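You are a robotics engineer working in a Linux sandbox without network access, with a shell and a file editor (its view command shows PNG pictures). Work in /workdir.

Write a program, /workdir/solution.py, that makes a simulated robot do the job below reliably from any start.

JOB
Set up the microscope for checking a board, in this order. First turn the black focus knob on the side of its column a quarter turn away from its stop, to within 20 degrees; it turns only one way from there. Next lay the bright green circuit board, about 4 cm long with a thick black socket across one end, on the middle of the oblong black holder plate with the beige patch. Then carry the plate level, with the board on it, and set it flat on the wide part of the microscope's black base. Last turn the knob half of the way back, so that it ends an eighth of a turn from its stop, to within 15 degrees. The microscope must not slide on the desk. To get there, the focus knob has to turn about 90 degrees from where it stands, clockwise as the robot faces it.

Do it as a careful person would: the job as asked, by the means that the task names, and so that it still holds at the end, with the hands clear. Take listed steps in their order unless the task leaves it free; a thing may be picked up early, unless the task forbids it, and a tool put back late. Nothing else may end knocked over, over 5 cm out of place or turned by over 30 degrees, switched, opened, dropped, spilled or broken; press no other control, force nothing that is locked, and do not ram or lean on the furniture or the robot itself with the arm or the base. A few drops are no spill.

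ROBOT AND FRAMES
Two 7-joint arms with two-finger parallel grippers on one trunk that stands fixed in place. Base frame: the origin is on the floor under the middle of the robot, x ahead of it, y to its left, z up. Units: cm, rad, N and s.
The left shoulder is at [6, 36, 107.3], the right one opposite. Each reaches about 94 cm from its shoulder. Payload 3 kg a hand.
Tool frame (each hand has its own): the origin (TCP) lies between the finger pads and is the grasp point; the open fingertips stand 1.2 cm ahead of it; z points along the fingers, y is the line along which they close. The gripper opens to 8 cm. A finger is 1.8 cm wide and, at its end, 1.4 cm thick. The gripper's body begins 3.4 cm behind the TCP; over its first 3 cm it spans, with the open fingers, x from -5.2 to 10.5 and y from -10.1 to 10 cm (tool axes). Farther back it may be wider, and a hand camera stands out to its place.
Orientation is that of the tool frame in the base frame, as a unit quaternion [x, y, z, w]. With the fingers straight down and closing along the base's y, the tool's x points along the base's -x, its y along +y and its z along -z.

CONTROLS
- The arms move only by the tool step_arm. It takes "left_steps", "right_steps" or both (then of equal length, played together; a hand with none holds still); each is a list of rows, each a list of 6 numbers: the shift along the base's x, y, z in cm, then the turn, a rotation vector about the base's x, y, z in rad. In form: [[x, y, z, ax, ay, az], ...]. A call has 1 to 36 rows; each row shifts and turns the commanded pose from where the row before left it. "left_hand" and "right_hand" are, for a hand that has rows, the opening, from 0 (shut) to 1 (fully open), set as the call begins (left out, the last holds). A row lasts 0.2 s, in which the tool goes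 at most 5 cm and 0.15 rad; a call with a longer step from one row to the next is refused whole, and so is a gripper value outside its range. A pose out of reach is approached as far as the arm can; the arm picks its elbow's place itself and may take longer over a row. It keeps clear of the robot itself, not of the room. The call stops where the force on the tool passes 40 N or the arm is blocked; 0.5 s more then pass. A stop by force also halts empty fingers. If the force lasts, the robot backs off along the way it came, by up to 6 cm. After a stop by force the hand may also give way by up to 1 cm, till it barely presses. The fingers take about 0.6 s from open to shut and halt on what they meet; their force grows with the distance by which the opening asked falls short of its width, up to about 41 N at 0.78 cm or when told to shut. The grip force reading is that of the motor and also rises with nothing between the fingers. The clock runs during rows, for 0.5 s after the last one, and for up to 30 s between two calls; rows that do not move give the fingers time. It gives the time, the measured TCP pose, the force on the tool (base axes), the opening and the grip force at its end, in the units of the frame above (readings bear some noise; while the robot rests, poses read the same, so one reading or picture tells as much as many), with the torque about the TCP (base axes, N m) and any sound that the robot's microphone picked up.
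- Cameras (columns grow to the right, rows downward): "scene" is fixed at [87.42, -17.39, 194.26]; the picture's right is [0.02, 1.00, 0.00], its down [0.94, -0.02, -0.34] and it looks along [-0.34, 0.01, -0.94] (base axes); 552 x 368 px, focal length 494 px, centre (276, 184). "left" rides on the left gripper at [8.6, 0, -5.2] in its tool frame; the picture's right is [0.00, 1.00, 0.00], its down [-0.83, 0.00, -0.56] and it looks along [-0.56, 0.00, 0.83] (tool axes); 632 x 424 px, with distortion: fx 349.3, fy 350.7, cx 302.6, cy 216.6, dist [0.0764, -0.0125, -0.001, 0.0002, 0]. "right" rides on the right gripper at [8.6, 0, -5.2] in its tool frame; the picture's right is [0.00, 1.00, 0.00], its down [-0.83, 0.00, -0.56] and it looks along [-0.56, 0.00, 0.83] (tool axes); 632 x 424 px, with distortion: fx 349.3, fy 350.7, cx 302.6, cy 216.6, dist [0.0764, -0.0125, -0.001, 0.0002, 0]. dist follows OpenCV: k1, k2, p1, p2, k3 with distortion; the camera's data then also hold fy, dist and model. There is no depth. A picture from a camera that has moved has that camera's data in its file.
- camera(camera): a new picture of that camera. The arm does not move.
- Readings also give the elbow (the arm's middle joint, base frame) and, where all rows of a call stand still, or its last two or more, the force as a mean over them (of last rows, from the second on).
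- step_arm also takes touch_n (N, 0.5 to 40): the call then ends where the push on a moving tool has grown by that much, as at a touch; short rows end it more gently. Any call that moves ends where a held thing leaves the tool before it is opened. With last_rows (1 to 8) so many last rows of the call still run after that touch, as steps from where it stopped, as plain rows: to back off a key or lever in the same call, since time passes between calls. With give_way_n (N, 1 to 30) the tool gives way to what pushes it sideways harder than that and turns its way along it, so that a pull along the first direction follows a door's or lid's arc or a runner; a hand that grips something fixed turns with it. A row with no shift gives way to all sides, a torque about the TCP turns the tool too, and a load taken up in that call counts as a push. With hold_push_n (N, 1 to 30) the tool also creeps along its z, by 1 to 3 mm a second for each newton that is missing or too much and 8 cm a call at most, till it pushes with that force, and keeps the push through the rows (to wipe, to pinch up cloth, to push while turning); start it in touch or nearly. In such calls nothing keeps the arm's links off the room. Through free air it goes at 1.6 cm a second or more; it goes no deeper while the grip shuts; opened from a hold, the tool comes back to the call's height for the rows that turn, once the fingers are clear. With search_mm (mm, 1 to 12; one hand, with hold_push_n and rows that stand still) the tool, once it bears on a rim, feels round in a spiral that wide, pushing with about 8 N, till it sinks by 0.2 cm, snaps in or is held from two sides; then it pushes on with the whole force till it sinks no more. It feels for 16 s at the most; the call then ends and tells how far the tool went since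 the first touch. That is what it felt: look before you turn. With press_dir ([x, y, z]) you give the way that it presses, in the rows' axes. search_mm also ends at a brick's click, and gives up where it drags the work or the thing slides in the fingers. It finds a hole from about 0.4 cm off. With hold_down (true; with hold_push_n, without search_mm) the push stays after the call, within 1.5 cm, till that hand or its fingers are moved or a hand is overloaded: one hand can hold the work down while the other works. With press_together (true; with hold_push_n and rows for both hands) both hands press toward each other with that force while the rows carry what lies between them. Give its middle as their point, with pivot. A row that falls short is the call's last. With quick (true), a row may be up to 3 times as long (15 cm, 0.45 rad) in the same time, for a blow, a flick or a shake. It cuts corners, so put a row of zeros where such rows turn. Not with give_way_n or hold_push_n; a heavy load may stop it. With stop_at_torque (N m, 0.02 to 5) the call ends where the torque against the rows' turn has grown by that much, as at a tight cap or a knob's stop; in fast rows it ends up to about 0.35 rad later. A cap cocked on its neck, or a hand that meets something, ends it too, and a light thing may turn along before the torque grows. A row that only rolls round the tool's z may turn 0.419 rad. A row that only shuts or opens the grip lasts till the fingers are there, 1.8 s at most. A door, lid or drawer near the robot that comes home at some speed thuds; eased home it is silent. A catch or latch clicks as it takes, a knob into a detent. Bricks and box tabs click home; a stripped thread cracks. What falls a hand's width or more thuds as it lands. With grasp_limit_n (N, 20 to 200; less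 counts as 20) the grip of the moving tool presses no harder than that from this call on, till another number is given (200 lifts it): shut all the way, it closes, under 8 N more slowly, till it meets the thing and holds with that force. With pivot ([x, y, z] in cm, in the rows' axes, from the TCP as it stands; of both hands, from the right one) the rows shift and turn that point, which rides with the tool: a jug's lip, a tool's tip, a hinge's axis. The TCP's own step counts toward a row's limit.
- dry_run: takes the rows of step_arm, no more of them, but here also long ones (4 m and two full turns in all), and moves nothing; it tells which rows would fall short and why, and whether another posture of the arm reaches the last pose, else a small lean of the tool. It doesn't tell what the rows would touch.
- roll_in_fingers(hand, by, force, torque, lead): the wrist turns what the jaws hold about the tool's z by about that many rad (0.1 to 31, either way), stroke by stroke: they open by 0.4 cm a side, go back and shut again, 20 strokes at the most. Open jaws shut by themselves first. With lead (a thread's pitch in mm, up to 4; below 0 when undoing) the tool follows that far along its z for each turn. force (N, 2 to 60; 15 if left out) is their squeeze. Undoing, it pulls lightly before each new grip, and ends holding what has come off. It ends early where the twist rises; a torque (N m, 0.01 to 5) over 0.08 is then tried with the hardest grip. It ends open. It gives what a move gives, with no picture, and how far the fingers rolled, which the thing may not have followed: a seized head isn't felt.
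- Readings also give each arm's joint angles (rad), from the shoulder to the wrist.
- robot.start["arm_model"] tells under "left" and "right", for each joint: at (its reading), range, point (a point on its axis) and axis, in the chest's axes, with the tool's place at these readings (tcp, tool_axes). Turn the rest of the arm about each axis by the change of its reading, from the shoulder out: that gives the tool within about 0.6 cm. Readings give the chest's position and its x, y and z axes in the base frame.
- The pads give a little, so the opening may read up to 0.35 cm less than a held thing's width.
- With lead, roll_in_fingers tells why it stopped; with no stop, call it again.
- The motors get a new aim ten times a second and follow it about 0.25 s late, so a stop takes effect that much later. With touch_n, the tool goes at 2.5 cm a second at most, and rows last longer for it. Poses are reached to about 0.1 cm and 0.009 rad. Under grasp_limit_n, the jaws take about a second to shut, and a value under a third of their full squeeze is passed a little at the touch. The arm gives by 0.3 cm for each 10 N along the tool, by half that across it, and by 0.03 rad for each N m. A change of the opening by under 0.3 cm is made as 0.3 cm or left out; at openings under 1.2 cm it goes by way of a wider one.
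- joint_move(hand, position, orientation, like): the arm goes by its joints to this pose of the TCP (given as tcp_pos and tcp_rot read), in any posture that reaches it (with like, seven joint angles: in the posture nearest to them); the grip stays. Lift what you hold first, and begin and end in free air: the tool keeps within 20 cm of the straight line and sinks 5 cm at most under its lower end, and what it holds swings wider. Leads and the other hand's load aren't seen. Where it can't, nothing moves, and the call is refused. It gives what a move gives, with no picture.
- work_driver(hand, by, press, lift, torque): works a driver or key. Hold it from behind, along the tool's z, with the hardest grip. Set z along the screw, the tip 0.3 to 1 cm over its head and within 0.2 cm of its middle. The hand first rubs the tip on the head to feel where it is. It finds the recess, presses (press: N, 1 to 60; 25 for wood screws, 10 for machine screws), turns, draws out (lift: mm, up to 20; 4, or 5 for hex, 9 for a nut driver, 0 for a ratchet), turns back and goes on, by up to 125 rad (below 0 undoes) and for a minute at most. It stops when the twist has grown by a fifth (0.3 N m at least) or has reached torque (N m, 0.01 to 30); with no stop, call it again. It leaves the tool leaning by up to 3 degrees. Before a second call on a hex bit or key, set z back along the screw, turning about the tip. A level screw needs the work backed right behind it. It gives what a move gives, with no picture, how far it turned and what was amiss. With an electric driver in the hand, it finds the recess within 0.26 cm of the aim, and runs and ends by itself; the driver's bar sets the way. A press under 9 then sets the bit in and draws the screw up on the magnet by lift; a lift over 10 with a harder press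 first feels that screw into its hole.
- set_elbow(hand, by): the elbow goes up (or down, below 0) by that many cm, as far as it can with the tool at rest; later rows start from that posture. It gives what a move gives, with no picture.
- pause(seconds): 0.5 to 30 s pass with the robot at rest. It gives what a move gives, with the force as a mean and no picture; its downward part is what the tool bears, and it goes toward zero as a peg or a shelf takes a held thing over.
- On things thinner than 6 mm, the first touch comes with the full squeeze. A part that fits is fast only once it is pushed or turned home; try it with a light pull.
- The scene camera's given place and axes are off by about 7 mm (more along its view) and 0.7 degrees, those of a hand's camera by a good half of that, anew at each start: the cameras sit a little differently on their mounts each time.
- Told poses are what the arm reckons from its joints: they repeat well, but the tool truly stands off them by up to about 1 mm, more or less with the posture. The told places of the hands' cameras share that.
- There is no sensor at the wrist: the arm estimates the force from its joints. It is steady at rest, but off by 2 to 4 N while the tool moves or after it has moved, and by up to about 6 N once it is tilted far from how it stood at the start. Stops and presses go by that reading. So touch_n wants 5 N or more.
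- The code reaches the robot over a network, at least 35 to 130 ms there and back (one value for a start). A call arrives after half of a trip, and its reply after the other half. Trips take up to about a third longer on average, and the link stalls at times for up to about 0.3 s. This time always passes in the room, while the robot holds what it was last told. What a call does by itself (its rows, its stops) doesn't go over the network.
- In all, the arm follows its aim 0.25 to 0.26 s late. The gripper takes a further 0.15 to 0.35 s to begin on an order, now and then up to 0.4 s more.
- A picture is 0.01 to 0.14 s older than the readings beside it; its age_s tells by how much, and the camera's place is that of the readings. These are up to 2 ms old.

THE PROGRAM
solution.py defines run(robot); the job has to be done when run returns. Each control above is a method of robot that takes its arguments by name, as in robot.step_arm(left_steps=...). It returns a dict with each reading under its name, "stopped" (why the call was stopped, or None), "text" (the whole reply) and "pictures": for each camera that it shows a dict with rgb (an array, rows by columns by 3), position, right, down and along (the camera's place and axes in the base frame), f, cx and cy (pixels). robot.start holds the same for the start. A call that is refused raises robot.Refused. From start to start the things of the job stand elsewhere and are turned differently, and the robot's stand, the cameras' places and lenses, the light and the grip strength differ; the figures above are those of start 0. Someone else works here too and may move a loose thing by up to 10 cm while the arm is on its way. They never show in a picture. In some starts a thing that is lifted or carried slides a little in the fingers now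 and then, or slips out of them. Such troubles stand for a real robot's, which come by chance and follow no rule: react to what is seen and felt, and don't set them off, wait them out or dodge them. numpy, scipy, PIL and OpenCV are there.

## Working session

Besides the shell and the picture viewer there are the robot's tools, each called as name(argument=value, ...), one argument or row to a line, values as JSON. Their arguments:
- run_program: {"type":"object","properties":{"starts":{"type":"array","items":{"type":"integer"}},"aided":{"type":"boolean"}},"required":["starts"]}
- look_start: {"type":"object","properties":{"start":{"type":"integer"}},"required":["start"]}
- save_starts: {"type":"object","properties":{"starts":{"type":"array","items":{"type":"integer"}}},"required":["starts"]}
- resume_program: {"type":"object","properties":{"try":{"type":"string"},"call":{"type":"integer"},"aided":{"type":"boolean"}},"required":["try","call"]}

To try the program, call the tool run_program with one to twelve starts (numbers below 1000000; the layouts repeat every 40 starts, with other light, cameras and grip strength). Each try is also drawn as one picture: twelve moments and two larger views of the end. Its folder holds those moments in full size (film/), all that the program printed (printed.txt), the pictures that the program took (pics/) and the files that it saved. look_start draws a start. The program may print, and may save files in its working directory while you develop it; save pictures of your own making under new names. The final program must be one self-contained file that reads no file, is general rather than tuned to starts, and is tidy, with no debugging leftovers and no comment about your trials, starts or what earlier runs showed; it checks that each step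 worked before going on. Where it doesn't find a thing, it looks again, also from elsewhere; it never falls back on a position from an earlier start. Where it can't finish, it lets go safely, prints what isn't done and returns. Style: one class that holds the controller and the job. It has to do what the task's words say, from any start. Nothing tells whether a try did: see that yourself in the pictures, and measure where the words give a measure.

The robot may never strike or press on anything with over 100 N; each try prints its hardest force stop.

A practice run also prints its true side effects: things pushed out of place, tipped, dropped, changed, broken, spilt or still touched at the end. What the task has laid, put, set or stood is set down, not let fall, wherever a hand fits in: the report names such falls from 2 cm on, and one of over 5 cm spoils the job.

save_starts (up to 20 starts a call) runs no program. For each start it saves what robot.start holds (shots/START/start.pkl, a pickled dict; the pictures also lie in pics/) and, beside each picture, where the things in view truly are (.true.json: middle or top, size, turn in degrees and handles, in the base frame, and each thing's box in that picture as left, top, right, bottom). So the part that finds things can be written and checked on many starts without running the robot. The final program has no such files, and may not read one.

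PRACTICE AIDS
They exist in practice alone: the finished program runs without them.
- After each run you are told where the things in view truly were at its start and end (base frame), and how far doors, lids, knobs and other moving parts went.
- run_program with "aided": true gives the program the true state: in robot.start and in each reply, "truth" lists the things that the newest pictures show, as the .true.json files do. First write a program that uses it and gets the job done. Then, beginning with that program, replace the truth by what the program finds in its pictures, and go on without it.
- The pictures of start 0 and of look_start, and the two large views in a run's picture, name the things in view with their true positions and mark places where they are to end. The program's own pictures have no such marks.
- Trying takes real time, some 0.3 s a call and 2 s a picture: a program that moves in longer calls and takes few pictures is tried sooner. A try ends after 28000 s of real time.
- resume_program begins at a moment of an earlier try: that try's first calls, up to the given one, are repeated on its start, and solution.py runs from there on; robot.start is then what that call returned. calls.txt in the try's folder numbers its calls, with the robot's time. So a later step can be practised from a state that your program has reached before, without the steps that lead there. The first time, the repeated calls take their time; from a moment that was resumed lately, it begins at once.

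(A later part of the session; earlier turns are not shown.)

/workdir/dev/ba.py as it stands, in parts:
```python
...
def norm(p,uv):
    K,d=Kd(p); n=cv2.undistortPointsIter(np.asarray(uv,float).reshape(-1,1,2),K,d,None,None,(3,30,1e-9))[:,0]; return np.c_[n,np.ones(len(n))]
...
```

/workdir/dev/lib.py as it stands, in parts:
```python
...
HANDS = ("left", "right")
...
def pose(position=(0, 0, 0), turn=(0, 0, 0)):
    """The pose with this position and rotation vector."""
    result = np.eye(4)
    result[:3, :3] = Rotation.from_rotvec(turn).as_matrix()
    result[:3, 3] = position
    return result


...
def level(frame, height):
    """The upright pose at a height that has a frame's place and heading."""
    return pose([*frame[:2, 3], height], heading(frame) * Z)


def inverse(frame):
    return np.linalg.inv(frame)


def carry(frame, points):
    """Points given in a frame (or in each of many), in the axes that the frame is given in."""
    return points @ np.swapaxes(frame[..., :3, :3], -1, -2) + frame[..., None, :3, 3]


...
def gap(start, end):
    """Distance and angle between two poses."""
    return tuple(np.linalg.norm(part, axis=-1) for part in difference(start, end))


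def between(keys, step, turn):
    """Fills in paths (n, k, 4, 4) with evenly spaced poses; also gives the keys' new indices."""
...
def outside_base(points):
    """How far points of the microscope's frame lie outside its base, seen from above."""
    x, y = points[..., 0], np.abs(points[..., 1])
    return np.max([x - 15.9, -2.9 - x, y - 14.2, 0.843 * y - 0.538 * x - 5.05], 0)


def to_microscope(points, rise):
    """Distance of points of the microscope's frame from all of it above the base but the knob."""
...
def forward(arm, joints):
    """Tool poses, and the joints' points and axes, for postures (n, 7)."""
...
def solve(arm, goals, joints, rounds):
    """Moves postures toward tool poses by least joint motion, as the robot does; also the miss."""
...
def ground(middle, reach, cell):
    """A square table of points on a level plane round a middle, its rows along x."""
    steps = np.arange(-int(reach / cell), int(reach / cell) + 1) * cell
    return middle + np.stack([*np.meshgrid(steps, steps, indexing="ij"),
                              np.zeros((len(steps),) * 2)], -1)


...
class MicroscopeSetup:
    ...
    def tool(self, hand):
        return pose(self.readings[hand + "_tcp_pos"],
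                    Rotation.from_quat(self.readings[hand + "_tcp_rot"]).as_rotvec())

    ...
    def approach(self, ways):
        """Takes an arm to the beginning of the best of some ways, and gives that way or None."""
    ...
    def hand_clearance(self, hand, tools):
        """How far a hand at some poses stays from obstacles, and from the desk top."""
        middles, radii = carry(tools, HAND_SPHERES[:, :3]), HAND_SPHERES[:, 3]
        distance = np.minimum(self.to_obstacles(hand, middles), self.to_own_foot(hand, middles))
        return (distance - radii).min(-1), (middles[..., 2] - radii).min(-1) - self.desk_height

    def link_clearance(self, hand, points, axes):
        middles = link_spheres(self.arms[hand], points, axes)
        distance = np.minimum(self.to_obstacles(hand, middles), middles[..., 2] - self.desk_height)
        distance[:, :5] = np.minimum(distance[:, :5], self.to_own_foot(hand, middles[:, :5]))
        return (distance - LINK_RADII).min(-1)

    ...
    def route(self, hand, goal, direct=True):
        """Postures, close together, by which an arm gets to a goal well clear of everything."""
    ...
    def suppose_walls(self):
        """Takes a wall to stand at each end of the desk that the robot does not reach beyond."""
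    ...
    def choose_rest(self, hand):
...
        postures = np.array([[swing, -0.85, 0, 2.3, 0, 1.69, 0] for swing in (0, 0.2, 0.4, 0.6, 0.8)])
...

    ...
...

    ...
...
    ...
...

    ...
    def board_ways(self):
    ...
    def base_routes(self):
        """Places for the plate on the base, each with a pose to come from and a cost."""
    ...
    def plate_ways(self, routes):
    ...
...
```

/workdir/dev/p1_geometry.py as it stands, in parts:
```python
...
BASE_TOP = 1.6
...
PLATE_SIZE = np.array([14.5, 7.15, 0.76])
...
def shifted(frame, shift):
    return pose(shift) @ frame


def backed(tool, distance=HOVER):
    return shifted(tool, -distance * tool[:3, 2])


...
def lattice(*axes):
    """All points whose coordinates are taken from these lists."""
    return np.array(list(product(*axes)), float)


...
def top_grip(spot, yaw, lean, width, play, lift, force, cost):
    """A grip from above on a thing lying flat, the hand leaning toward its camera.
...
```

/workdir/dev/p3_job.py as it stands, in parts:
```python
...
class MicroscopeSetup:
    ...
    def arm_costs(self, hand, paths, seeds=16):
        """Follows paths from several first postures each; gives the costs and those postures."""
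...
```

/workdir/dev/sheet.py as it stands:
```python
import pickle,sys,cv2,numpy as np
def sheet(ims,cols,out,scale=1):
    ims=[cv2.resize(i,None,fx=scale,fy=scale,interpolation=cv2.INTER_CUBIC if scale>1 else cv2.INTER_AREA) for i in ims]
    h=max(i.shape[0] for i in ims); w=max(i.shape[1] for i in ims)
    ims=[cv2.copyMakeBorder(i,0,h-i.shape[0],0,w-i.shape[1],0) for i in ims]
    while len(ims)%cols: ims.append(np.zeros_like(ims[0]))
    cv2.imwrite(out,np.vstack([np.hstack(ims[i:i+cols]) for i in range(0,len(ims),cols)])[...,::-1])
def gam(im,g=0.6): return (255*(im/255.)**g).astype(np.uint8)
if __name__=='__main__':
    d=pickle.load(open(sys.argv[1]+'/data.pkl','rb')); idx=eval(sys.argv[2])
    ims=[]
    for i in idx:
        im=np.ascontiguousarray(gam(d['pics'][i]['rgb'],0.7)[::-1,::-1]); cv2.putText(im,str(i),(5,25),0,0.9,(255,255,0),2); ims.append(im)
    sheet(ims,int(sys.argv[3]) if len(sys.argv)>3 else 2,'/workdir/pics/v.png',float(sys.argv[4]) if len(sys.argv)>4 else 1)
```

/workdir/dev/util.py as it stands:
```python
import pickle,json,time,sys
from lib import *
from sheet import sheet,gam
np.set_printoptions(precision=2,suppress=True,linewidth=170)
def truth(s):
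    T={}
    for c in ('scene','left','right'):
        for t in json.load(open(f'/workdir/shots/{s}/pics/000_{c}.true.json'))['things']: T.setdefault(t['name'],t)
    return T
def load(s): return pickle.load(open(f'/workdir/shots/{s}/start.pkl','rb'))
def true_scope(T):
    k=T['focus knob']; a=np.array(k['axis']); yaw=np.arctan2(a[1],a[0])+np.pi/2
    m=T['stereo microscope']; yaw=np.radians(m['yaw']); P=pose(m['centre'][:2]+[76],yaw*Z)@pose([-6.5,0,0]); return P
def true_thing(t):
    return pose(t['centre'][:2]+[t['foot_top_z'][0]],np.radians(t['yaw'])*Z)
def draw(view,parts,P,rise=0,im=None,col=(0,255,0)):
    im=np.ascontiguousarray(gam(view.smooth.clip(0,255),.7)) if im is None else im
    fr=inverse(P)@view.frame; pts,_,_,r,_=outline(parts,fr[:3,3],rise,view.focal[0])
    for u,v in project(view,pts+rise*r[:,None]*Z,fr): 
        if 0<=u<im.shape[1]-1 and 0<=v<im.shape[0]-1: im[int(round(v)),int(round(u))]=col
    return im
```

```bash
    def choose_rest(self, hand):
        """Folds an arm up, as far to its own side as the wall lets it."""
        postures = np.array([[swing, -0.85, 0, 2.3, 0, 1.69, 0] for swing in (0, 0.2, 0.4, 0.6, 0.8)])
        self.travel(hand, postures[np.minimum(self.clearance(hand, postures), 7).argmax()])
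        self.rests[hand], self.working = self.joints(hand), None

    def map_desk(self, views, points):
        """Notes where the desk is bare, and what stands up from it besides the things of the job."""
        table = ground(np.r_[self.desk[:2, 3], self.desk_height], 80, 1.0)
        self.map_corner = table[0, 0]
        self.bare = colour_at(views, "desk", table, 0) > 0.65
        local = carry(inverse(self.microscope), points)
        points = points[(to_microscope(local, 0) > 3.5) & (outside_base(local) > 1.5)]
        for thing in (self.plate, self.board):
            if thing.sure:
                points = points[to_box(carry(inverse(thing.pose), points), 0, [*thing.half, 3]) > 1]
                self.bare |= to_box(carry(inverse(thing.pose), table), 0, [*thing.half, 3]) < 2
        self.bare &= self.on_desk(table, 0)
        self.clutter = clutter_distances(points - self.map_corner, self.bare)

    def on_desk(self, points, margin):
        return (np.abs(carry(inverse(self.desk), points)[..., :2]) < self.desk_half + margin).all(-1)

    def on_base(self, points):
        return outside_base(carry(inverse(self.microscope), points)) < 0

    def find_microscope(self, views):
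        """Measures the microscope's pose, and the desk's height under its lowest corner."""
        guesses = match_pattern(views, MICROSCOPE_PATTERN, self.desk[:3, 3], self.desk_half[0], 1.0)
        doubt = [2, 2, 1, 0.02, 0.02, 0.15, 0.01]
        fits = [fit_shape(self.microscope_parts, guess, self.rise, doubt, views,
                          np.geomspace(3.5, 0.3, 12)) for guess in guesses[:2]]
        frame, _, share = max(fits, key=lambda fit: fit[2])
        if share > 0.55:
            self.microscope = frame
            self.desk_height = carry(frame, np.array([[14, -12, 0], [14, 12, 0], [0, 0, 0]]))[:, 2].min()
        return share > 0.55

    def support(self, thing, points):
        """The height of what a thing would lie on at some points."""
        local = carry(inverse(self.microscope), points) * [1, 1, 0] + BASE_TOP * Z
        heights = np.where(self.on_base(points), carry(self.microscope, local)[..., 2], self.desk_height)
        if thing is self.plate or self.plate.pose is None:
            return heights
        on_plate = (np.abs(carry(inverse(self.plate.pose), points)[..., :2]) < self.plate.half).all(-1)
        return np.where(on_plate, self.plate.pose[2, 3] + PLATE_SIZE[2], heights)

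    def measure(self, thing, views, guess, doubt):
        """Fits a thing to some views; gives its pose and a merit, which is 0 if it is not there."""
        pattern = thing.pattern[:-1] if self.on_base(guess[:3, 3]) else thing.pattern
        if likeness(views, pattern, guess) < 0.45:
            return guess, 0
        frame, _, share = fit_shape(thing.parts, guess, 0, [*doubt, 1], views, np.geomspace(1, 0.1, 9))
        colours = likeness(views, pattern, frame)
        return frame, (share + 2 * colours) * (share > 0.3 and colours > 0.55)

    def locate(self, thing, views, middle, reach):
        """Measures a loose thing's pose if the views show it within reach of a middle."""
        views = [self.without_microscope(view) for view in views]
        matches = [match for match in match_pattern(views, thing.pattern, middle, reach, thing.cell)
                   if self.on_desk(match[:3, 3], 1)]
        guesses = [] if thing.pose is None else [thing.pose]
        for match in matches[:3]:
            ray = min((view.frame[:3, 3] - match[:3, 3] for view in views), key=np.linalg.norm)
            height = self.support(thing, match[:3, 3])[0] - match[2, 3]
            guesses.append(shifted(match, ray * height / ray[2]))
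        if thing is self.plate and self.board.pose is not None:
            views = [without(view, [carry(self.board.pose, self.board.corners)]) for view in views]
        fits = [self.measure(thing, views, guess, [1, 1, 0.15, 0.02, 0.02, 0.2]) for guess in guesses]
        frame, merit = max(fits, key=lambda fit: fit[1], default=(None, 0))
        thing.sure = merit > 0
        if thing.sure:
            thing.pose = frame
        return thing.sure

    def find(self, thing):
        """Makes sure of a thing's pose: where it was last, else all over the desk."""
        for aside, elevation in ((0, 60), (0.8, 45), (-0.8, 45)):
            if not thing.sure and thing.pose is not None:
                place, slope, azimuth = thing.pose[:3, 3], elevation, heading(self.desk) + np.pi / 2
                if self.on_base(place):
                    slope, azimuth = 35, heading(self.microscope) + np.pi
                views = self.go_and_look(place, 32, slope, azimuth + aside)
                if views:
                    self.locate(thing, views, place, 22)
            if not thing.sure:
                views = sum(self.scan(elevation + 5, 20 * aside), [])
                if views:
                    self.locate(thing, views, self.desk[:3, 3], self.desk_half[0])
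        if not thing.sure:
            raise RuntimeError(f"the {thing.name} was not found")

    # ------------------------------------------------------------ the knob

    def at_knob(self, grip, degrees):
        """The tool's pose for a grip on the knob after turning it by some more degrees."""
        rise = self.rise + degrees * RISE_PER_DEGREE
        return self.microscope @ pose(KNOB + rise * Z, -np.radians(degrees) * Y) @ grip

    def knob_ways(self, missing):
        """Ways to make the first of one, two or three equal strokes."""
        ways = []
        counts = [1] + [count for count in (2, 3) if abs(missing) / count > 20]
        for lean, roll in product(range(-75, 76, 15), range(0, 360, 15)):
            grip = backed(pose(turn=np.radians(roll) * Y) @ facing([0, 0, 0], Y, Z)
                          @ pose(turn=np.radians(lean) * Y), 0.3)
            start = self.at_knob(grip, 0)
            ways += [SimpleNamespace(
                keys=[backed(start, standoff), start, self.at_knob(grip, missing / count)], grip=grip,
                degrees=missing / count, standoff=standoff,
                cost=(lean / 40) ** 2 + (HOVER - standoff) / 4 + 1.2 * (count - 1))
                for count, standoff in product(counts, (HOVER, 5))]
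        return ways

    def turn_knob(self, goal):
        """Turns the knob to some degrees from its stop, in as few strokes as the arms allow."""
        for _ in range(9):
            missing = goal - self.knob_degrees
            if abs(missing) < 6:
                return
            way = self.approach(self.knob_ways(missing))
            if way is None:
                raise RuntimeError("no grip reaches the knob")
            self.set_fingers(FULL_OPENING)
            if self.check_microscope():
                self.stroke(way)
        raise RuntimeError("the knob does not follow the hand")

    def check_microscope(self):
        """Measures the microscope anew; False if it had to be sought from elsewhere."""
        frame, _, share = fit_shape(self.microscope_parts, self.microscope, self.rise,
                                    [0.4, 0.4, 0.3, 0.01, 0.01, 0.02, 0.05], [self.look()],
                                    np.geomspace(1, 0.1, 9))
        if share > 0.4:
            self.microscope = frame
            return True
        self.shunned.append(self.joints(self.working))
        views = sum(self.scan(60, 0), [])
        if not (views and self.find_microscope(views)):
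            raise RuntimeError("the microscope was lost from sight")
        return False

    def stroke(self, way):
        """Grips and turns the knob once, and sees from the rise of the head how far it went."""
        lookout = self.tool(way.hand)
        start, end = self.at_knob(way.grip, 0), self.at_knob(way.grip, way.degrees)
        turned = 0
        if self.move(backed(start, way.standoff), start, step=1, touch_n=9):
            self.holding = "knob"
            self.set_fingers(0)
            if abs(self.opening(way.hand) - KNOB_WIDTH) < 0.3:
                self.move(end, turn=0.055, give_way_n=7)
                turned = np.degrees(difference(start, self.tool(way.hand))[1] @ -self.microscope[:3, 1])
            self.set_fingers(FULL_OPENING)
            self.holding = None
            self.move(shifted(start, turned * RISE_PER_DEGREE * Z))
        self.move(lookout)
        view = self.look()
        fits = [fit_shape(self.microscope_parts, self.microscope,
                          self.rise + part * turned * RISE_PER_DEGREE,
                          [0.01, 0.01, 0.01, 0.001, 0.001, 0.001, 1], [view], np.geomspace(0.4, 0.1, 5))
                for part in (1, 0.5, 0)]
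        _, rise, share = max(fits, key=lambda fit: fit[2])
        seen = (rise - self.rise) / RISE_PER_DEGREE
        if share > 0.4 and abs(seen - turned) > 5:
            turned = seen
        if abs(turned) < 0.3 * abs(way.degrees):
            self.shunned.append(way.posture)
        self.knob_degrees += turned
        self.rise = self.knob_degrees * RISE_PER_DEGREE

    # ------------------------------------------------------------ the board and the plate

    def board_offset(self):
        """How far the board lies from the middle of the plate's top."""
        return np.linalg.norm((inverse(self.plate.pose) @ self.board.pose)[:3, 3] - PLATE_MIDDLE)

    def plate_is_in_place(self):
        frame = inverse(self.microscope) @ self.plate.pose
        corners = carry(frame, lattice([-1, 1], [-1, 1], [0]) * PLATE_SIZE / 2)
        return (outside_base(corners).max() < -0.3 and abs(frame[0, 3] - PLATE_SPOT) < 2
                and np.abs(corners[:, 2] - BASE_TOP).max() < 0.7)

    def load_microscope(self):
        """Works on until the board is seen on the plate's middle and the plate on the base."""
        for _ in range(16):
            self.find(self.plate)
            self.find(self.board)
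            if self.plate_is_in_place() and self.board_offset() < 1.3:
                return
            if self.board_offset() < 0.8:
                tried = self.carry_plate(self.base_routes())
            else:
                tried = not self.on_base(self.plate.pose[:3, 3]) and self.lay_board()
            if not tried and not self.make_room():
                raise RuntimeError("no grip takes the board to the plate and the plate to the base")
        raise RuntimeError("the board and the plate do not stay as they are put")

    def usable(self, thing, grips):
        """Those grips whose open fingers come down on nothing higher than the thing's support."""
        tips = [carry(thing.pose @ grip.tool, np.vstack(finger_corners(grip.opening))) for grip in grips]
        return [grip for grip, points in zip(grips, tips)
                if (self.support(thing, points) < np.maximum(points[:, 2], thing.pose[2, 3] + 0.5)).all()]

    def carrying(self, thing, grip, route, cost):
        """A way to take a thing with a grip and to carry it through some of its poses."""
        keys = [place @ grip.tool for place in [thing.pose, *route]]
        rim = lattice([-1, -0.5, 0, 0.5, 1], [-1, 0, 1], [0]) * [*thing.half, 0]
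        misses = sum(np.linalg.norm(miss - keys[0]) < 1 for miss in thing.misses)
        return SimpleNamespace(keys=[backed(keys[0]), *keys, backed(keys[-1])], grip=grip, route=route,
                               load=carry(inverse(grip.tool), rim), cost=cost + grip.cost + 2 * misses)

    def take(self, thing, way):
        """Goes down to a thing, looking on the way, and grips it unless something has been moved."""
        self.set_fingers(way.grip.opening)
        planned, laden = thing.pose, thing is self.plate and self.board_offset() < 0.8
        for distance in (HOVER, 3.5):
            self.move(backed(thing.pose @ way.grip.tool, distance))
            view = self.look()
            seen = all([self.locate(each, [view], each.pose[:3, 3], 12)
                        for each in [thing] + [self.board] * bool(laden)])
            shift, turn = gap(planned, thing.pose)
            if not seen or shift > 1.5 or turn > 0.2 or (laden and self.board_offset() > 1.1):
                self.move(way.keys[0])
                return False
        grasp, thing.sure = thing.pose @ way.grip.tool, False
        if self.move(shifted(grasp, Z), step=1, touch_n=8):
            above = 1 + way.grip.lift - self.touch_down(1.5 + way.grip.lift)
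            if above < 0.45:
                self.move(shifted(grasp, max(above, -0.3) * Z))
                self.set_fingers(0, way.grip.force)
                if self.holds(way.grip):
                    self.holding = thing
                    return True
                self.set_fingers(way.grip.opening)
        thing.misses.append(grasp)
        self.move(backed(self.tool(way.hand)))
        return False

    def holds(self, grip):
        return abs(self.opening(self.working) - grip.width) < 0.3

    def put_down(self, thing, grip, place):
        """Sets the held thing down at a pose under it, lets go and sees where everything lies."""
        if self.holds(grip):
            self.move(shifted(place @ grip.tool, 0.8 * Z), step=0.5, touch_n=7)
        if self.holds(grip):
            self.touch_down(1.6)
        place = self.tool(self.working) @ inverse(grip.tool)
        self.expect(thing, level(place, self.support(thing, place[:3, 3])[0]))
        self.set_fingers(grip.opening)
        self.holding = None
        self.move(backed(self.tool(self.working)), step=1)
        self.set_fingers(FULL_OPENING)
        view = self.look()
        for each in (self.plate, self.board):
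            self.locate(each, [view], each.pose[:3, 3], 8)

    def expect(self, thing, frame):
        """Takes a thing to be at a pose, together with what lies on it."""
        if thing is self.plate and self.board_offset() < 4:
            self.board.pose = frame @ inverse(thing.pose) @ self.board.pose
        thing.pose = frame

    def take_back(self, thing, way, passed):
        """Returns a held thing by the poses that it has passed, to where it was taken."""
        if self.holds(way.grip):
            self.move(*way.keys[passed + 1:1:-1], step=1.5, turn=0.06)
        self.put_down(thing, way.grip, way.keys[1] @ inverse(way.grip.tool))

    def board_ways(self):
        board, plate = self.board, self.plate
        grips = [top_grip(SOCKET, quarter * np.pi / 2, lean, SOCKET_SIZE[1 - quarter % 2], play=0.9,
                          lift=0.2, force=20, cost=3 * (quarter % 2) + 5 * abs(lean))
                 for quarter in range(4) for lean in (0, -0.3, 0.3)]
        ways = []
        for grip, quarter, height in product(self.usable(board, grips), range(4), (3, 12)):
            place = plate.pose @ pose(PLATE_MIDDLE, quarter * np.pi / 2 * Z)
            top = self.desk_height + height
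            route = [level(board.pose, top), level(place, top), place]
            ways.append(self.carrying(board, grip, route, height / 3))
        return ways

    def lay_board(self):
        """Tries once to lay the board on the plate; False if the arms have no way to do so."""
        board, plate = self.board, self.plate
        way = self.approach(self.board_ways())
        if way is None or not self.take(board, way):
            return way is not None
        offset = inverse(plate.pose) @ way.route[-1]
        if self.move(*way.keys[2:4], step=1.5):
            self.expect(board, way.route[1])
            if self.locate(plate, [self.look()], plate.pose[:3, 3], 10):
                place = plate.pose @ offset
                above = level(place, way.route[1][2, 3])
                if gap(place, way.route[-1])[0] < 2 and self.move(above @ way.grip.tool):
                    self.put_down(board, way.grip, place)
                    return True
        self.take_back(board, way, 1)
        return True

    def base_routes(self):
        """Places for the plate on the base, each with a pose to come from and a cost."""
        routes = []
        for side, shift, (front, aside) in product((-1, 1), (0.8, 1.6), ((0, 20), (8, 15), (13, 0))):
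            place = self.microscope @ pose([PLATE_SPOT, side * shift, BASE_TOP], side * np.pi / 2 * Z)
            entry = shifted(place, self.microscope[:3, :2] @ [front, side * aside])
            routes.append((place, entry, shift))
        return routes

    def plate_ways(self, routes):
        plate = self.plate
        height = carry(self.microscope, np.array([PLATE_SPOT, 0, BASE_TOP + 1.3]))[0, 2]
        lifted = level(plate.pose, height)
        grips = [top_grip(5.8 * np.cos(end) * X, end, lean, PLATE_SIZE[1], play=1, lift=0.1,
                          force=200, cost=0) for end in (0, np.pi) for lean in (0.3, 0.44)]
        ways = []
        for grip, (place, entry, cost) in product(self.usable(plate, grips), routes):
            flip = pose(turn=np.pi * (grip.tool[0, 3] < 0) * Z)
            place, entry = place @ flip, level(entry @ flip, height)
            turn = wrapped(heading(entry) - heading(lifted))
            for angle, detour in product({turn, turn - np.sign(turn) * 2 * np.pi}, (0, -8, 8)):
                if abs(angle) < 5:
                    middle = pose((lifted[:3, 3] + entry[:3, 3]) / 2 + detour * self.desk[:3, 1],
                                  (heading(lifted) + angle / 2) * Z)
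                    route = [lifted, middle, entry, level(place, height), place]
                    length = gap(np.array(route[:-1]), np.array(route[1:]))[0].sum()
                    ways.append(self.carrying(plate, grip, route, cost + length / 30 + abs(angle) / 4))
        return ways

    def carry_plate(self, routes):
        """Tries once to carry the plate by one of some routes; False if the arms can do none."""
        plate = self.plate
        way = self.approach(self.plate_ways(routes))
        if way is None or not self.take(plate, way):
            return way is not None
        passed = 0
        for leg, key in enumerate(way.keys[2:6], 1):
            if not self.move(key, step=1.5 if leg > 1 else 0.5, turn=0.06,
                             **({"touch_n": 9} if leg == 4 else {})):
                self.take_back(plate, way, max(passed, 1))
                return True
            passed = leg
            if leg in (1, 3):
                self.look()
        self.put_down(plate, way.grip, way.route[-1])
        return True

    def make_room(self):
        """Sets the plate on a bare part of the desk from where the arms can go on; False if none."""
        plate, board = self.plate, self.board
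        poses, laden = (plate.pose, board.pose), self.board_offset() < 4
        outline = lattice(np.arange(-9, 9.1, 1.5), np.arange(-6, 6.1, 1.5), [0])
        spots = carry(self.desk, lattice(np.arange(-60, 61, 5), np.arange(-20, 21, 4), [0]))
        places = np.array([pose([*spot[:2], self.desk_height], yaw * Z)
                           for spot, yaw in product(spots, np.arange(8) * np.pi / 4)])
        points = carry(places, outline)
        free = self.is_bare(points).all(1)
        if not laden:
            free &= np.linalg.norm(points - board.pose[:3, 3], axis=-1).min(1) > 5
        places = places[free]
        lengths = gap(places, plate.pose)[0] + gap(places, self.microscope)[0]
        for place in places[np.argsort(lengths * self.random.uniform(1, 1.5, len(places)))[:60]]:
            self.expect(plate, place)
            onward = ((self.board_offset() < 0.8 or self.plan(self.board_ways()))
                      and self.plan(self.plate_ways(self.base_routes())))
            plate.pose, board.pose = poses
            ends = [place, place @ pose(turn=np.pi * Z)]
            if onward and self.carry_plate([(end, end, 0) for end in ends]):
                return True
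        return False


def run(robot):
    MicroscopeSetup(robot).run()
E
python - <<'E'
def sub(path, old, new):
    s=open(path).read(); assert s.count(old)==1,(path,old,s.count(old)); open(path,'w').write(s.replace(old,new))
P1,P2,P3='p1_geometry.py','p2_vision.py','p3_job.py'
sub(P1,"SOCKET = np.array","BOARD_SIZE = np.array([4.2, 3.8])\nSOCKET = np.array")
sub(P2,'''def hide(view, bodies):
    """Takes convex bodies, each given by its corners, out of what a view shows."""
    for corners in bodies:
        pixels = project(view, corners)
        if pixels.min() > -9999:
            cv2.fillConvexPoly(view.open, cv2.convexHull(np.rint(pixels).astype(np.int32)), 0)
''','''def without(view, bodies):
    """A view with convex bodies, each given by its corners, taken out of what it shows."""
    mask = view.open.copy()
    for corners in bodies:
        pixels = project(view, corners)
        if pixels.min() > -9999:
            cv2.fillConvexPoly(mask, cv2.convexHull(np.rint(pixels).astype(np.int32)), 0)
    return SimpleNamespace(**{**vars(view), "open": mask})
''')
s=open(P2).read(); i=s.index("def clutter_distances")
s=s[:i]+'''def clutter_distances(points, bare):
    """Distances from what stands on the desk, on a 1 cm grid, from points on its surfaces.

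    Points over a well surrounded bare part of the desk are taken for mistakes.
    """
    counts = np.zeros((*bare.shape, 45))
    cells = np.rint(points[points[:, 2] > 1.8]).astype(int)
    np.add.at(counts, tuple(cells[((cells >= 0) & (cells < counts.shape)).all(1)].T), 1)
    counts[ndimage.binary_erosion(bare)] = 0
    surfaces = (counts >= 4) & (ndimage.uniform_filter(counts, 3) * 27 >= 60)
    filled = np.maximum.accumulate(surfaces[..., ::-1], 2)[..., ::-1]
    if not filled.any():
        return np.full(counts.shape, 99.0)
    return ndimage.distance_transform_edt(~filled) - 0.6
'''
open(P2,'w').write(s)
sub(P2,'''# A pattern lists''','''def loose_thing(name, parts, pattern, size, cell):
    """What is known of the plate or the board: sure is whether its pose has just been seen."""
    return SimpleNamespace(name=name, parts=parts, pattern=pattern, half=size / 2, cell=cell,
                           corners=np.vstack([part.corners for part in parts]),
                           pose=None, sure=False, misses=[])


# A pattern lists''')
E
sed -i 's/_wrap("route", lambda s, r, h, g:/_wrap("route", lambda s, r, h, g, *a:/; s/if len(parts) == 3 else BOARD_PATTERN/if len(parts) == 4 else BOARD_PATTERN/; s/if len(parts) < 4 else/if len(parts) < 5 else/' tail.py
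./build.sh && python -c "import lib" && awk 'length>104{print FILENAME": "FNR": "length}' lib.py
```

```text
lib.py: 197: 106
lib.py: 1123: 105
lib.py: 1129: 105
lib.py: 1288: 105
lib.py: 1290: 106
```

```bash
cd /workdir/dev && cat > t4.py <<'E'
from util import *
import lib
pts,D=pickle.load(open('world.pkl','rb'))
class Job(MicroscopeSetup):
    def assume(self,q): self.readings[self.working+'_joint angles']=q; self.segs+=1; return True
    segs=0
def world(s):
    d=load(s); T=truth(s); j=Job(SimpleNamespace(start=d)); j.readings=dict(d); j.desk,j.desk_half=D[s]; j.suppose_walls()
    for h in HANDS: j.choose_rest(h)
    j.microscope=true_scope(T); j.walls=[w for w in j.walls if w@j.microscope[:,3]<j.desk_half[0]]
    j.plate.pose=true_thing(T['black board holder']); j.board.pose=true_thing(T['green test board'])
    table=ground(np.r_[j.desk[:2,3],76],80,1.); j.map_corner=table[0,0]; loc=carry(inverse(j.desk),table)
    j.bare=j.on_desk(table,0)&(loc[...,1]<-3)&(outside_base(carry(inverse(j.microscope),table))>1)
    P=carry(j.desk@pose([j.desk_half[0],-j.desk_half[1],0]),pts); local=carry(inverse(j.microscope),P); P=P[(to_microscope(local,0)>3.5)&(outside_base(local)>1.5)]
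    j.clutter=clutter_distances(P-j.map_corner,j.bare&False); return j
def go(j,w):
    path=between(np.array([w.keys]),3,.15)[0][0]; q=w.posture[None]; Q=[]
    for P in path: q=solve(j.arms[w.hand],P[None],q,6)[0]; Q.append(q[0])
    Q=np.array(Q); a=j.arms[w.hand]; j.readings[w.hand+'_joint angles']=w.posture if hasattr(w,'degrees') else Q[-1]
    return f"{w.hand[0]} c{w.cost:.1f} h{j.hand_clearance(w.hand,path)[0].min():.1f} l{j.link_clearance(w.hand,*forward(a,Q)[1:]).min():.0f} m{np.minimum(Q-a.low,a.high-Q).min():.2f}"
def knob(j,deg):
    w=j.approach(j.knob_ways(deg))
    return f"K/{deg/w.degrees:.0f} {go(j,w)} lean{np.degrees(np.arcsin(w.grip[1,0])):.0f}" if w else 'K NONE'
def plate(j):
    w=j.approach(j.plate_ways(j.base_routes()))
    if not w: return None
    e=(inverse(j.microscope)@w.route[2])[:2,3]; p=(inverse(j.microscope)@w.route[-1])[1,3]
    return 'P '+go(j,w)+f' t{np.degrees(np.arccos(-w.grip.tool[2,2])):.0f} e{e[0]:.0f},{e[1]:.0f} s{p:.1f}'
def board(j):
    w=j.approach(j.board_ways())
    if w: j.board.pose=w.route[-1]; return 'B '+go(j,w)+f' g{w.grip.cost:.1f}'
def stage(j):
    def cp(routes):
        w=j.approach(j.plate_ways(routes))
        if w: go(j,w); j.expect(j.plate,level(w.route[-1],76))
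        return w is not None
    j.carry_plate=cp; a=j.plate.pose; r=j.make_room(); return f"STAGE {r} {gap(a,j.plate.pose)[0]:.0f}cm {np.degrees(gap(a,j.plate.pose)[1]):.0f}deg"
if __name__=='__main__':
  if len(sys.argv)>2: lib.PLATE_SPOT=float(sys.argv[2])
  for s in eval(sys.argv[1]):
    t=time.time(); o=[]
    try:
        j=world(s); o.append(knob(j,90)); j.rise=1.5
        for f in (board,plate):
            r=f(j)
            if not r: o.append(stage(j)); r=f(j)
            o.append(r or 'NONE')
        o.append(knob(j,-45))
    except RuntimeError as e: o.append(str(e))
    print(s,' | '.join(o),f'{time.time()-t:.0f}s',flush=True)
E
export OMP_NUM_THREADS=1; (python t4.py "range(0,20)" 10.0 > a.txt 2>&1 &  python t4.py "range(20,40)" 10.0 > b.txt 2>&1; wait); cat a.txt b.txt
```

```text
0 K/2 r c9.5 h1.0 l5 m0.72 lean75 | B l c6.7 h2.6 l14 m0.86 g4.5 | P r c9.6 h0.8 l11 m0.25 t25 e23,2 s1.6 | K/2 r c11.8 h0.5 l5 m0.89 lean75 3s
1 K/2 r c3.8 h2.0 l8 m0.58 lean-30 | B l c1.8 h13.5 l15 m1.05 g0.0 | P l c5.8 h2.2 l6 m0.47 t25 e10,-22 s-1.6 | K/1 r c3.1 h2.0 l9 m0.54 lean-30 2s
2 K/2 r c3.0 h2.0 l9 m0.52 lean-30 | B r c3.2 h4.0 l15 m0.50 g0.0 | P r c4.9 h2.2 l10 m0.50 t25 e10,-22 s-1.6 | K/1 r c2.1 h2.0 l9 m0.50 lean-30 2s
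3 K/1 l c1.8 h2.7 l13 m0.62 lean15 | B l c1.7 h11.9 l15 m0.78 g0.0 | P l c4.4 h2.2 l7 m0.64 t25 e10,-22 s-1.6 | K/1 l c1.1 h2.7 l13 m0.66 lean15 2s
4 K/1 l c0.7 h3.1 l16 m0.58 lean0 | B l c3.7 h12.5 l11 m0.27 g1.5 | P l c8.2 h2.2 l4 m0.21 t25 e10,-22 s-1.6 | K/1 l c0.8 h3.1 l16 m0.57 lean0 2s
5 K/1 r c2.8 h2.1 l11 m0.62 lean30 | B l c3.2 h11.8 l15 m0.84 g0.0 | P l c7.8 h0.8 l6 m0.58 t25 e10,22 s1.6 | K/1 r c3.3 h2.0 l7 m0.92 lean-30 2s
6 K/1 l c0.7 h3.1 l16 m0.73 lean0 | B r c2.8 h4.0 l7 m0.66 g0.0 | P l c5.0 h2.2 l6 m0.57 t25 e10,-22 s-1.6 | K/1 l c0.5 h3.1 l16 m0.83 lean0 3s
7 K/1 l c1.9 h1.9 l10 m0.69 lean30 | B l c2.1 h4.0 l8 m0.36 g0.0 | P l c9.6 h0.8 l4 m0.25 t25 e18,17 s1.6 | K/1 l c1.9 h2.0 l9 m0.80 lean30 2s
8 K/1 l c1.8 h1.9 l9 m0.64 lean30 | B l c2.0 h6.1 l10 m0.32 g0.0 | P l c8.2 h0.8 l10 m0.43 t25 e10,22 s1.6 | K/1 l c1.9 h2.0 l10 m0.86 lean30 2s
9 K/1 r c1.8 h1.9 l7 m0.55 lean30 | B l c1.9 h8.6 l16 m0.91 g0.0 | STAGE False 0cm 0deg | NONE | K/1 r c2.2 h2.0 l8 m0.57 lean30 5s
10 K/1 l c2.7 h2.7 l13 m0.53 lean15 | B l c2.4 h4.8 l15 m0.62 g0.0 | P l c4.5 h2.2 l7 m0.56 t25 e10,-22 s-1.6 | K/1 l c1.4 h2.7 l13 m0.59 lean15 1s
11 K/1 r c5.9 h1.4 l4 m0.30 lean-45 | B r c1.8 h7.3 l9 m0.70 g0.0 | P l c9.1 h0.8 l6 m0.67 t25 e10,22 s1.6 | K/1 r c5.2 h1.5 l5 m0.79 lean-45 4s
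12 K/1 l c1.2 h2.7 l13 m0.71 lean15 | B l c2.2 h5.6 l9 m0.56 g0.0 | P l c5.0 h2.2 l8 m0.53 t25 e10,-22 s-1.6 | K/1 l c0.8 h2.7 l13 m0.75 lean15 2s
13 K/2 r c6.1 h2.0 l9 m0.26 lean-30 | B l c2.1 h7.5 l16 m0.59 g0.0 | P r c8.5 h2.2 l10 m0.35 t25 e10,-22 s-1.6 | K/1 r c5.1 h2.0 l9 m0.26 lean-30 3s
14 K/1 l c2.7 h2.7 l13 m0.52 lean15 | B l c1.8 h2.3 l15 m0.84 g0.0 | P l c6.9 h1.1 l8 m0.46 t17 e10,-22 s-1.6 | K/1 l c1.5 h2.7 l13 m0.59 lean15 1s
15 K/1 l c0.8 h3.1 l16 m0.62 lean0 | B l c3.1 h1.4 l15 m0.80 g0.0 | P l c6.3 h2.2 l9 m0.76 t25 e10,-22 s-1.6 | K/1 l c0.6 h3.1 l16 m0.64 lean0 2s
16 K/1 l c2.7 h2.7 l13 m0.52 lean15 | B l c1.4 h6.1 l15 m0.51 g0.0 | P l c4.6 h2.2 l6 m0.65 t25 e10,-22 s-1.6 | K/1 l c1.4 h2.7 l13 m0.58 lean15 2s
17 K/1 l c1.1 h2.7 l13 m0.62 lean15 | B l c2.1 h5.6 l10 m0.65 g0.0 | P l c3.9 h2.2 l6 m0.77 t25 e10,-22 s-1.6 | K/1 l c0.8 h2.7 l14 m0.67 lean15 1s
18 K/2 r c3.8 h2.0 l8 m0.57 lean-30 | B l c1.9 h6.0 l15 m0.94 g0.0 | P l c5.5 h2.2 l7 m0.55 t25 e10,-22 s-1.6 | K/1 r c3.1 h2.0 l9 m0.52 lean-30 2s
19 K/1 l c1.1 h2.7 l16 m0.57 lean-15 | B l c1.4 h5.5 l15 m0.91 g0.0 | P l c5.3 h2.2 l12 m0.48 t25 e10,-22 s-1.6 | K/1 l c0.9 h3.1 l16 m0.43 lean0 2s
20 K/1 l c0.7 h3.1 l16 m0.54 lean0 | B l c4.1 h5.9 l7 m0.24 g1.5 | P l c5.7 h2.2 l8 m0.31 t25 e10,-22 s-1.6 | K/1 l c0.7 h3.1 l16 m0.68 lean0 2s
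21 K/1 r c1.0 h2.7 l10 m0.78 lean15 | B r c1.6 h11.0 l11 m0.47 g0.0 | P l c5.0 h2.2 l7 m0.74 t25 e10,-22 s-1.6 | K/1 l c0.8 h2.7 l14 m0.66 lean15 3s
22 K/1 r c0.7 h3.1 l16 m0.58 lean0 | B l c2.7 h19.5 l16 m0.95 g0.0 | P r c12.4 h1.4 l10 m0.45 t25 e23,-1 s-0.8 | K/1 r c0.6 h3.1 l16 m0.57 lean0 3s
23 K/2 r c6.2 h2.0 l9 m0.26 lean-30 | B r c1.4 h12.4 l16 m0.94 g0.0 | P r c6.9 h2.2 l11 m0.39 t25 e10,-22 s-1.6 | K/2 r c4.9 h2.1 l10 m0.38 lean-30 3s
24 K/1 l c1.8 h2.7 l13 m0.60 lean15 | B l c1.4 h5.8 l12 m0.88 g0.0 | P l c4.2 h2.2 l7 m0.49 t25 e10,-22 s-1.6 | K/1 l c1.1 h2.7 l13 m0.66 lean15 2s
25 K/1 l c1.4 h2.7 l13 m0.68 lean15 | B l c1.4 h10.7 l15 m0.78 g0.0 | P l c4.6 h2.2 l8 m0.58 t25 e18,-17 s-1.6 | K/1 l c0.9 h2.7 l13 m0.69 lean15 2s
26 K/1 r c1.9 h3.1 l6 m0.47 lean0 | B l c2.0 h19.7 l12 m0.38 g0.0 | P l c8.5 h0.8 l7 m0.58 t25 e10,22 s1.6 | K/1 r c2.3 h1.9 l9 m0.48 lean-30 2s
27 K/1 l c0.7 h3.1 l16 m0.64 lean0 | B l c1.6 h5.9 l15 m0.62 g0.0 | P l c4.7 h2.2 l7 m0.74 t25 e10,-22 s-1.6 | K/1 l c0.5 h3.1 l16 m0.86 lean0 2s
28 K/1 l c0.7 h3.1 l16 m0.63 lean0 | B l c1.5 h4.3 l15 m0.67 g0.0 | P l c4.7 h2.2 l6 m0.47 t25 e10,-22 s-1.6 | K/1 l c0.5 h3.1 l16 m0.88 lean0 2s
29 K/2 r c3.2 h2.0 l9 m0.46 lean-30 | B r c1.5 h4.3 l14 m0.77 g0.0 | P r c5.6 h2.2 l10 m0.51 t25 e10,-22 s-1.6 | K/1 r c2.4 h2.0 l9 m0.42 lean-30 2s
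30 K/1 l c2.7 h2.7 l13 m0.53 lean15 | B l c1.5 h6.8 l12 m0.79 g0.0 | P l c4.8 h2.2 l10 m0.48 t25 e10,-22 s-1.6 | K/1 l c1.5 h2.7 l13 m0.58 lean15 2s
31 K/1 l c0.7 h3.1 l16 m0.73 lean0 | B l c2.7 h6.5 l8 m0.24 g0.0 | P l c5.3 h2.2 l5 m0.41 t25 e10,-22 s-1.6 | K/1 l c0.6 h3.1 l16 m0.85 lean0 2s
32 K/1 l c0.8 h3.1 l16 m0.61 lean0 | B l c1.5 h11.1 l15 m0.76 g0.0 | P l c6.2 h2.2 l10 m0.43 t25 e10,-22 s-1.6 | K/1 l c0.7 h3.1 l16 m0.72 lean0 2s
33 K/1 r c0.7 h3.1 l13 m0.82 lean0 | B l c1.8 h6.2 l16 m0.89 g0.0 | P l c5.5 h2.2 l9 m0.47 t25 e10,-22 s-1.6 | K/1 l c0.7 h3.1 l16 m0.65 lean0 2s
34 K/1 r c0.7 h3.1 l13 m0.88 lean0 | B l c2.9 h9.9 l9 m0.25 g0.0 | P l c5.5 h2.2 l6 m0.27 t25 e10,-22 s-1.6 | K/1 l c0.7 h3.1 l16 m0.44 lean0 3s
35 K/2 l c3.1 h2.7 l13 m0.55 lean15 | B l c1.4 h5.2 l15 m0.93 g0.0 | P l c4.4 h2.2 l6 m0.64 t25 e10,-22 s-1.6 | K/1 l c1.7 h2.7 l13 m0.56 lean15 1s
36 K/2 r c5.4 h1.5 l4 m0.60 lean-45 | B l c1.9 h9.1 l15 m0.78 g0.0 | P l c7.9 h2.2 l7 m0.39 t25 e10,-22 s-1.6 | K/1 r c4.7 h1.5 l5 m0.57 lean-45 2s
37 K/1 l c1.4 h2.7 l13 m0.66 lean15 | B l c1.4 h14.5 l16 m0.88 g0.0 | P l c6.0 h2.2 l10 m0.24 t25 e10,-22 s-1.6 | K/1 l c0.9 h2.7 l13 m0.69 lean15 2s
38 K/1 l c0.7 h3.1 l16 m0.81 lean0 | B l c1.7 h6.1 l15 m0.67 g0.0 | P l c4.8 h2.2 l7 m0.85 t25 e10,-22 s-1.6 | K/1 l c0.5 h3.1 l16 m0.90 lean0 2s
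39 K/1 l c1.4 h2.7 l13 m0.50 lean15 | B l c2.2 h2.1 l15 m0.82 g0.0 | P l c4.4 h2.2 l6 m0.71 t25 e18,-17 s-1.6 | K/1 l c0.9 h2.7 l13 m0.69 lean15 2s
```

```bash
cd /workdir/dev && python - <<'E'
from util import *
import collections
C=collections.Counter(); ex={}
for s in range(40):
    for n,t in truth(s).items(): C[n]+=1; ex[n]=(s,t)
print(C)
for n in C:
    if C[n]<38: print(ex[n])
E
ls ../start0 ../start0/pics; ls ../runs/010_start5 | head -20
cat > t8.py <<'E'
from t4 import *
j=world(int(sys.argv[1])); j.rise=1.5; M=j.microscope
for side,x,shift,yaw,lean,along in product((1,-1),(10,11),(1.6,2.6),(0,-.3,.3),(0.3,0.44),(5.8,6.4)):
    place=M@pose([x,side*shift,BASE_TOP],(side*np.pi/2+yaw)*Z); g=top_grip(along*X,0,lean,7.15,1,.1,200,0); t=place@g.tool
    P=np.array([[shifted(t,1.3*Z),t,backed(t)]]); P=between(P,3,.2)[0]
    o=[]
    for h in HANDS:
        w=P[...,:3,3]-20.7*P[...,:3,2]; st=np.linalg.norm(w-j.arms[h].points[1],axis=-1).max()
        o.append((round(st),round(j.hand_clearance(h,P)[0].min(),1),round(j.arm_costs(h,P)[0].min(),1)))
    c=carry(inverse(M)@place,lattice([-1,1],[-1,1],[0])*PLATE_SIZE/2)
    if along==5.8 and x==10: print(side,x,shift,yaw,lean,along,'out %.1f'%outside_base(c).max(),[tuple(map(float,a)) for a in o])
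E
python t8.py 9
```

```text
Counter({'focus knob': 40, 'green test board': 40, 'board holder': 40, 'black board holder': 40, 'stereo microscope': 40, 'microscope light key': 36, 'microscope head': 34, 'alcohol pump dish': 3})
(39, {'name': 'microscope light key', 'centre': [75.9, -21.5, 109.4], 'handles': [[75.9, -21.5, 109.5]], 'moves': 'slides', 'axis': [0.0, 0.0, -1.0], 'now': -0.0, 'shut_open': [0.0, 0.2], 'box': [272, 66, 280, 75]})
(39, {'name': 'microscope head', 'centre': [67.7, -22.1, 97.2], 'moves': 'slides', 'axis': [0.0, 0.0, 1.0], 'now': -0.0, 'shut_open': [0.0, 5.0], 'box': [263, 77, 316, 146]})
(29, {'name': 'alcohol pump dish', 'centre': [66.5, 23.3, 83.8], 'moves': 'slides', 'axis': [0.0, 0.0, -1.0], 'now': -0.0, 'shut_open': [0.0, 0.6], 'box': [312, 319, 328, 335]})
../start0:
pics

../start0/pics:
000_left.json
000_left.png
000_right.json
000_right.png
000_scene.json
000_scene.png
calls.pkl
calls.txt
film
film.png
log.txt
pics
printed.txt
solution.py
1 10 1.6 0 0.3 5.8 out -1.0 [(87.0, -0.1, inf), (80.0, -0.1, inf)]
1 10 1.6 0 0.44 5.8 out -1.0 [(86.0, 0.8, inf), (82.0, 0.8, inf)]
1 10 1.6 -0.3 0.3 5.8 out -0.3 [(90.0, 0.1, inf), (83.0, 0.1, inf)]
1 10 1.6 -0.3 0.44 5.8 out -0.3 [(90.0, 1.0, inf), (86.0, 1.0, inf)]
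1 10 1.6 0.3 0.3 5.8 out -0.3 [(83.0, -0.2, inf), (76.0, -0.2, 2.7)]
1 10 1.6 0.3 0.44 5.8 out -0.3 [(82.0, 0.6, inf), (77.0, 0.6, 1.9)]
1 10 2.6 0 0.3 5.8 out -0.2 [(86.0, 0.7, inf), (80.0, 0.7, inf)]
1 10 2.6 0 0.44 5.8 out -0.2 [(86.0, 1.8, inf), (83.0, 1.8, inf)]
1 10 2.6 -0.3 0.3 5.8 out -0.3 [(90.0, 0.9, inf), (83.0, 0.9, inf)]
1 10 2.6 -0.3 0.44 5.8 out -0.3 [(90.0, 1.9, inf), (87.0, 1.9, inf)]
1 10 2.6 0.3 0.3 5.8 out -0.3 [(83.0, 0.4, inf), (76.0, 0.4, 2.0)]
1 10 2.6 0.3 0.44 5.8 out -0.3 [(82.0, 1.5, inf), (78.0, 1.5, 2.1)]
-1 10 1.6 0 0.3 5.8 out -1.0 [(99.0, 1.1, inf), (67.0, 1.1, inf)]
-1 10 1.6 0 0.44 5.8 out -1.0 [(101.0, 2.2, inf), (66.0, 2.2, inf)]
-1 10 1.6 -0.3 0.3 5.8 out -0.3 [(95.0, 0.8, inf), (64.0, 0.8, inf)]
-1 10 1.6 -0.3 0.44 5.8 out -0.3 [(96.0, 1.9, inf), (62.0, 1.9, inf)]
-1 10 1.6 0.3 0.3 5.8 out -0.3 [(102.0, 1.3, inf), (70.0, 1.3, inf)]
-1 10 1.6 0.3 0.44 5.8 out -0.3 [(106.0, 1.5, inf), (71.0, 1.5, inf)]
-1 10 2.6 0 0.3 5.8 out -0.2 [(100.0, 2.1, inf), (66.0, 2.1, inf)]
-1 10 2.6 0 0.44 5.8 out -0.2 [(102.0, 3.1, inf), (66.0, 3.1, inf)]
-1 10 2.6 -0.3 0.3 5.8 out -0.3 [(96.0, 1.7, inf), (63.0, 1.7, inf)]
-1 10 2.6 -0.3 0.44 5.8 out -0.3 [(97.0, 2.8, inf), (62.0, 2.8, inf)]
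-1 10 2.6 0.3 0.3 5.8 out -0.3 [(103.0, 2.2, inf), (70.0, 2.2, inf)]
-1 10 2.6 0.3 0.44 5.8 out -0.3 [(106.0, 2.4, inf), (70.0, 2.4, inf)]
```

```bash
cd /workdir/dev && python - <<'E'
from util import *
im=cv2.imread('/workdir/runs/010_start14/film.png'); print(im.shape)
h=im.shape[0]; cv2.imwrite('/workdir/pics/v.png',im[int(h*0.52):])
E
```

```text
(1000, 1280, 3)
```

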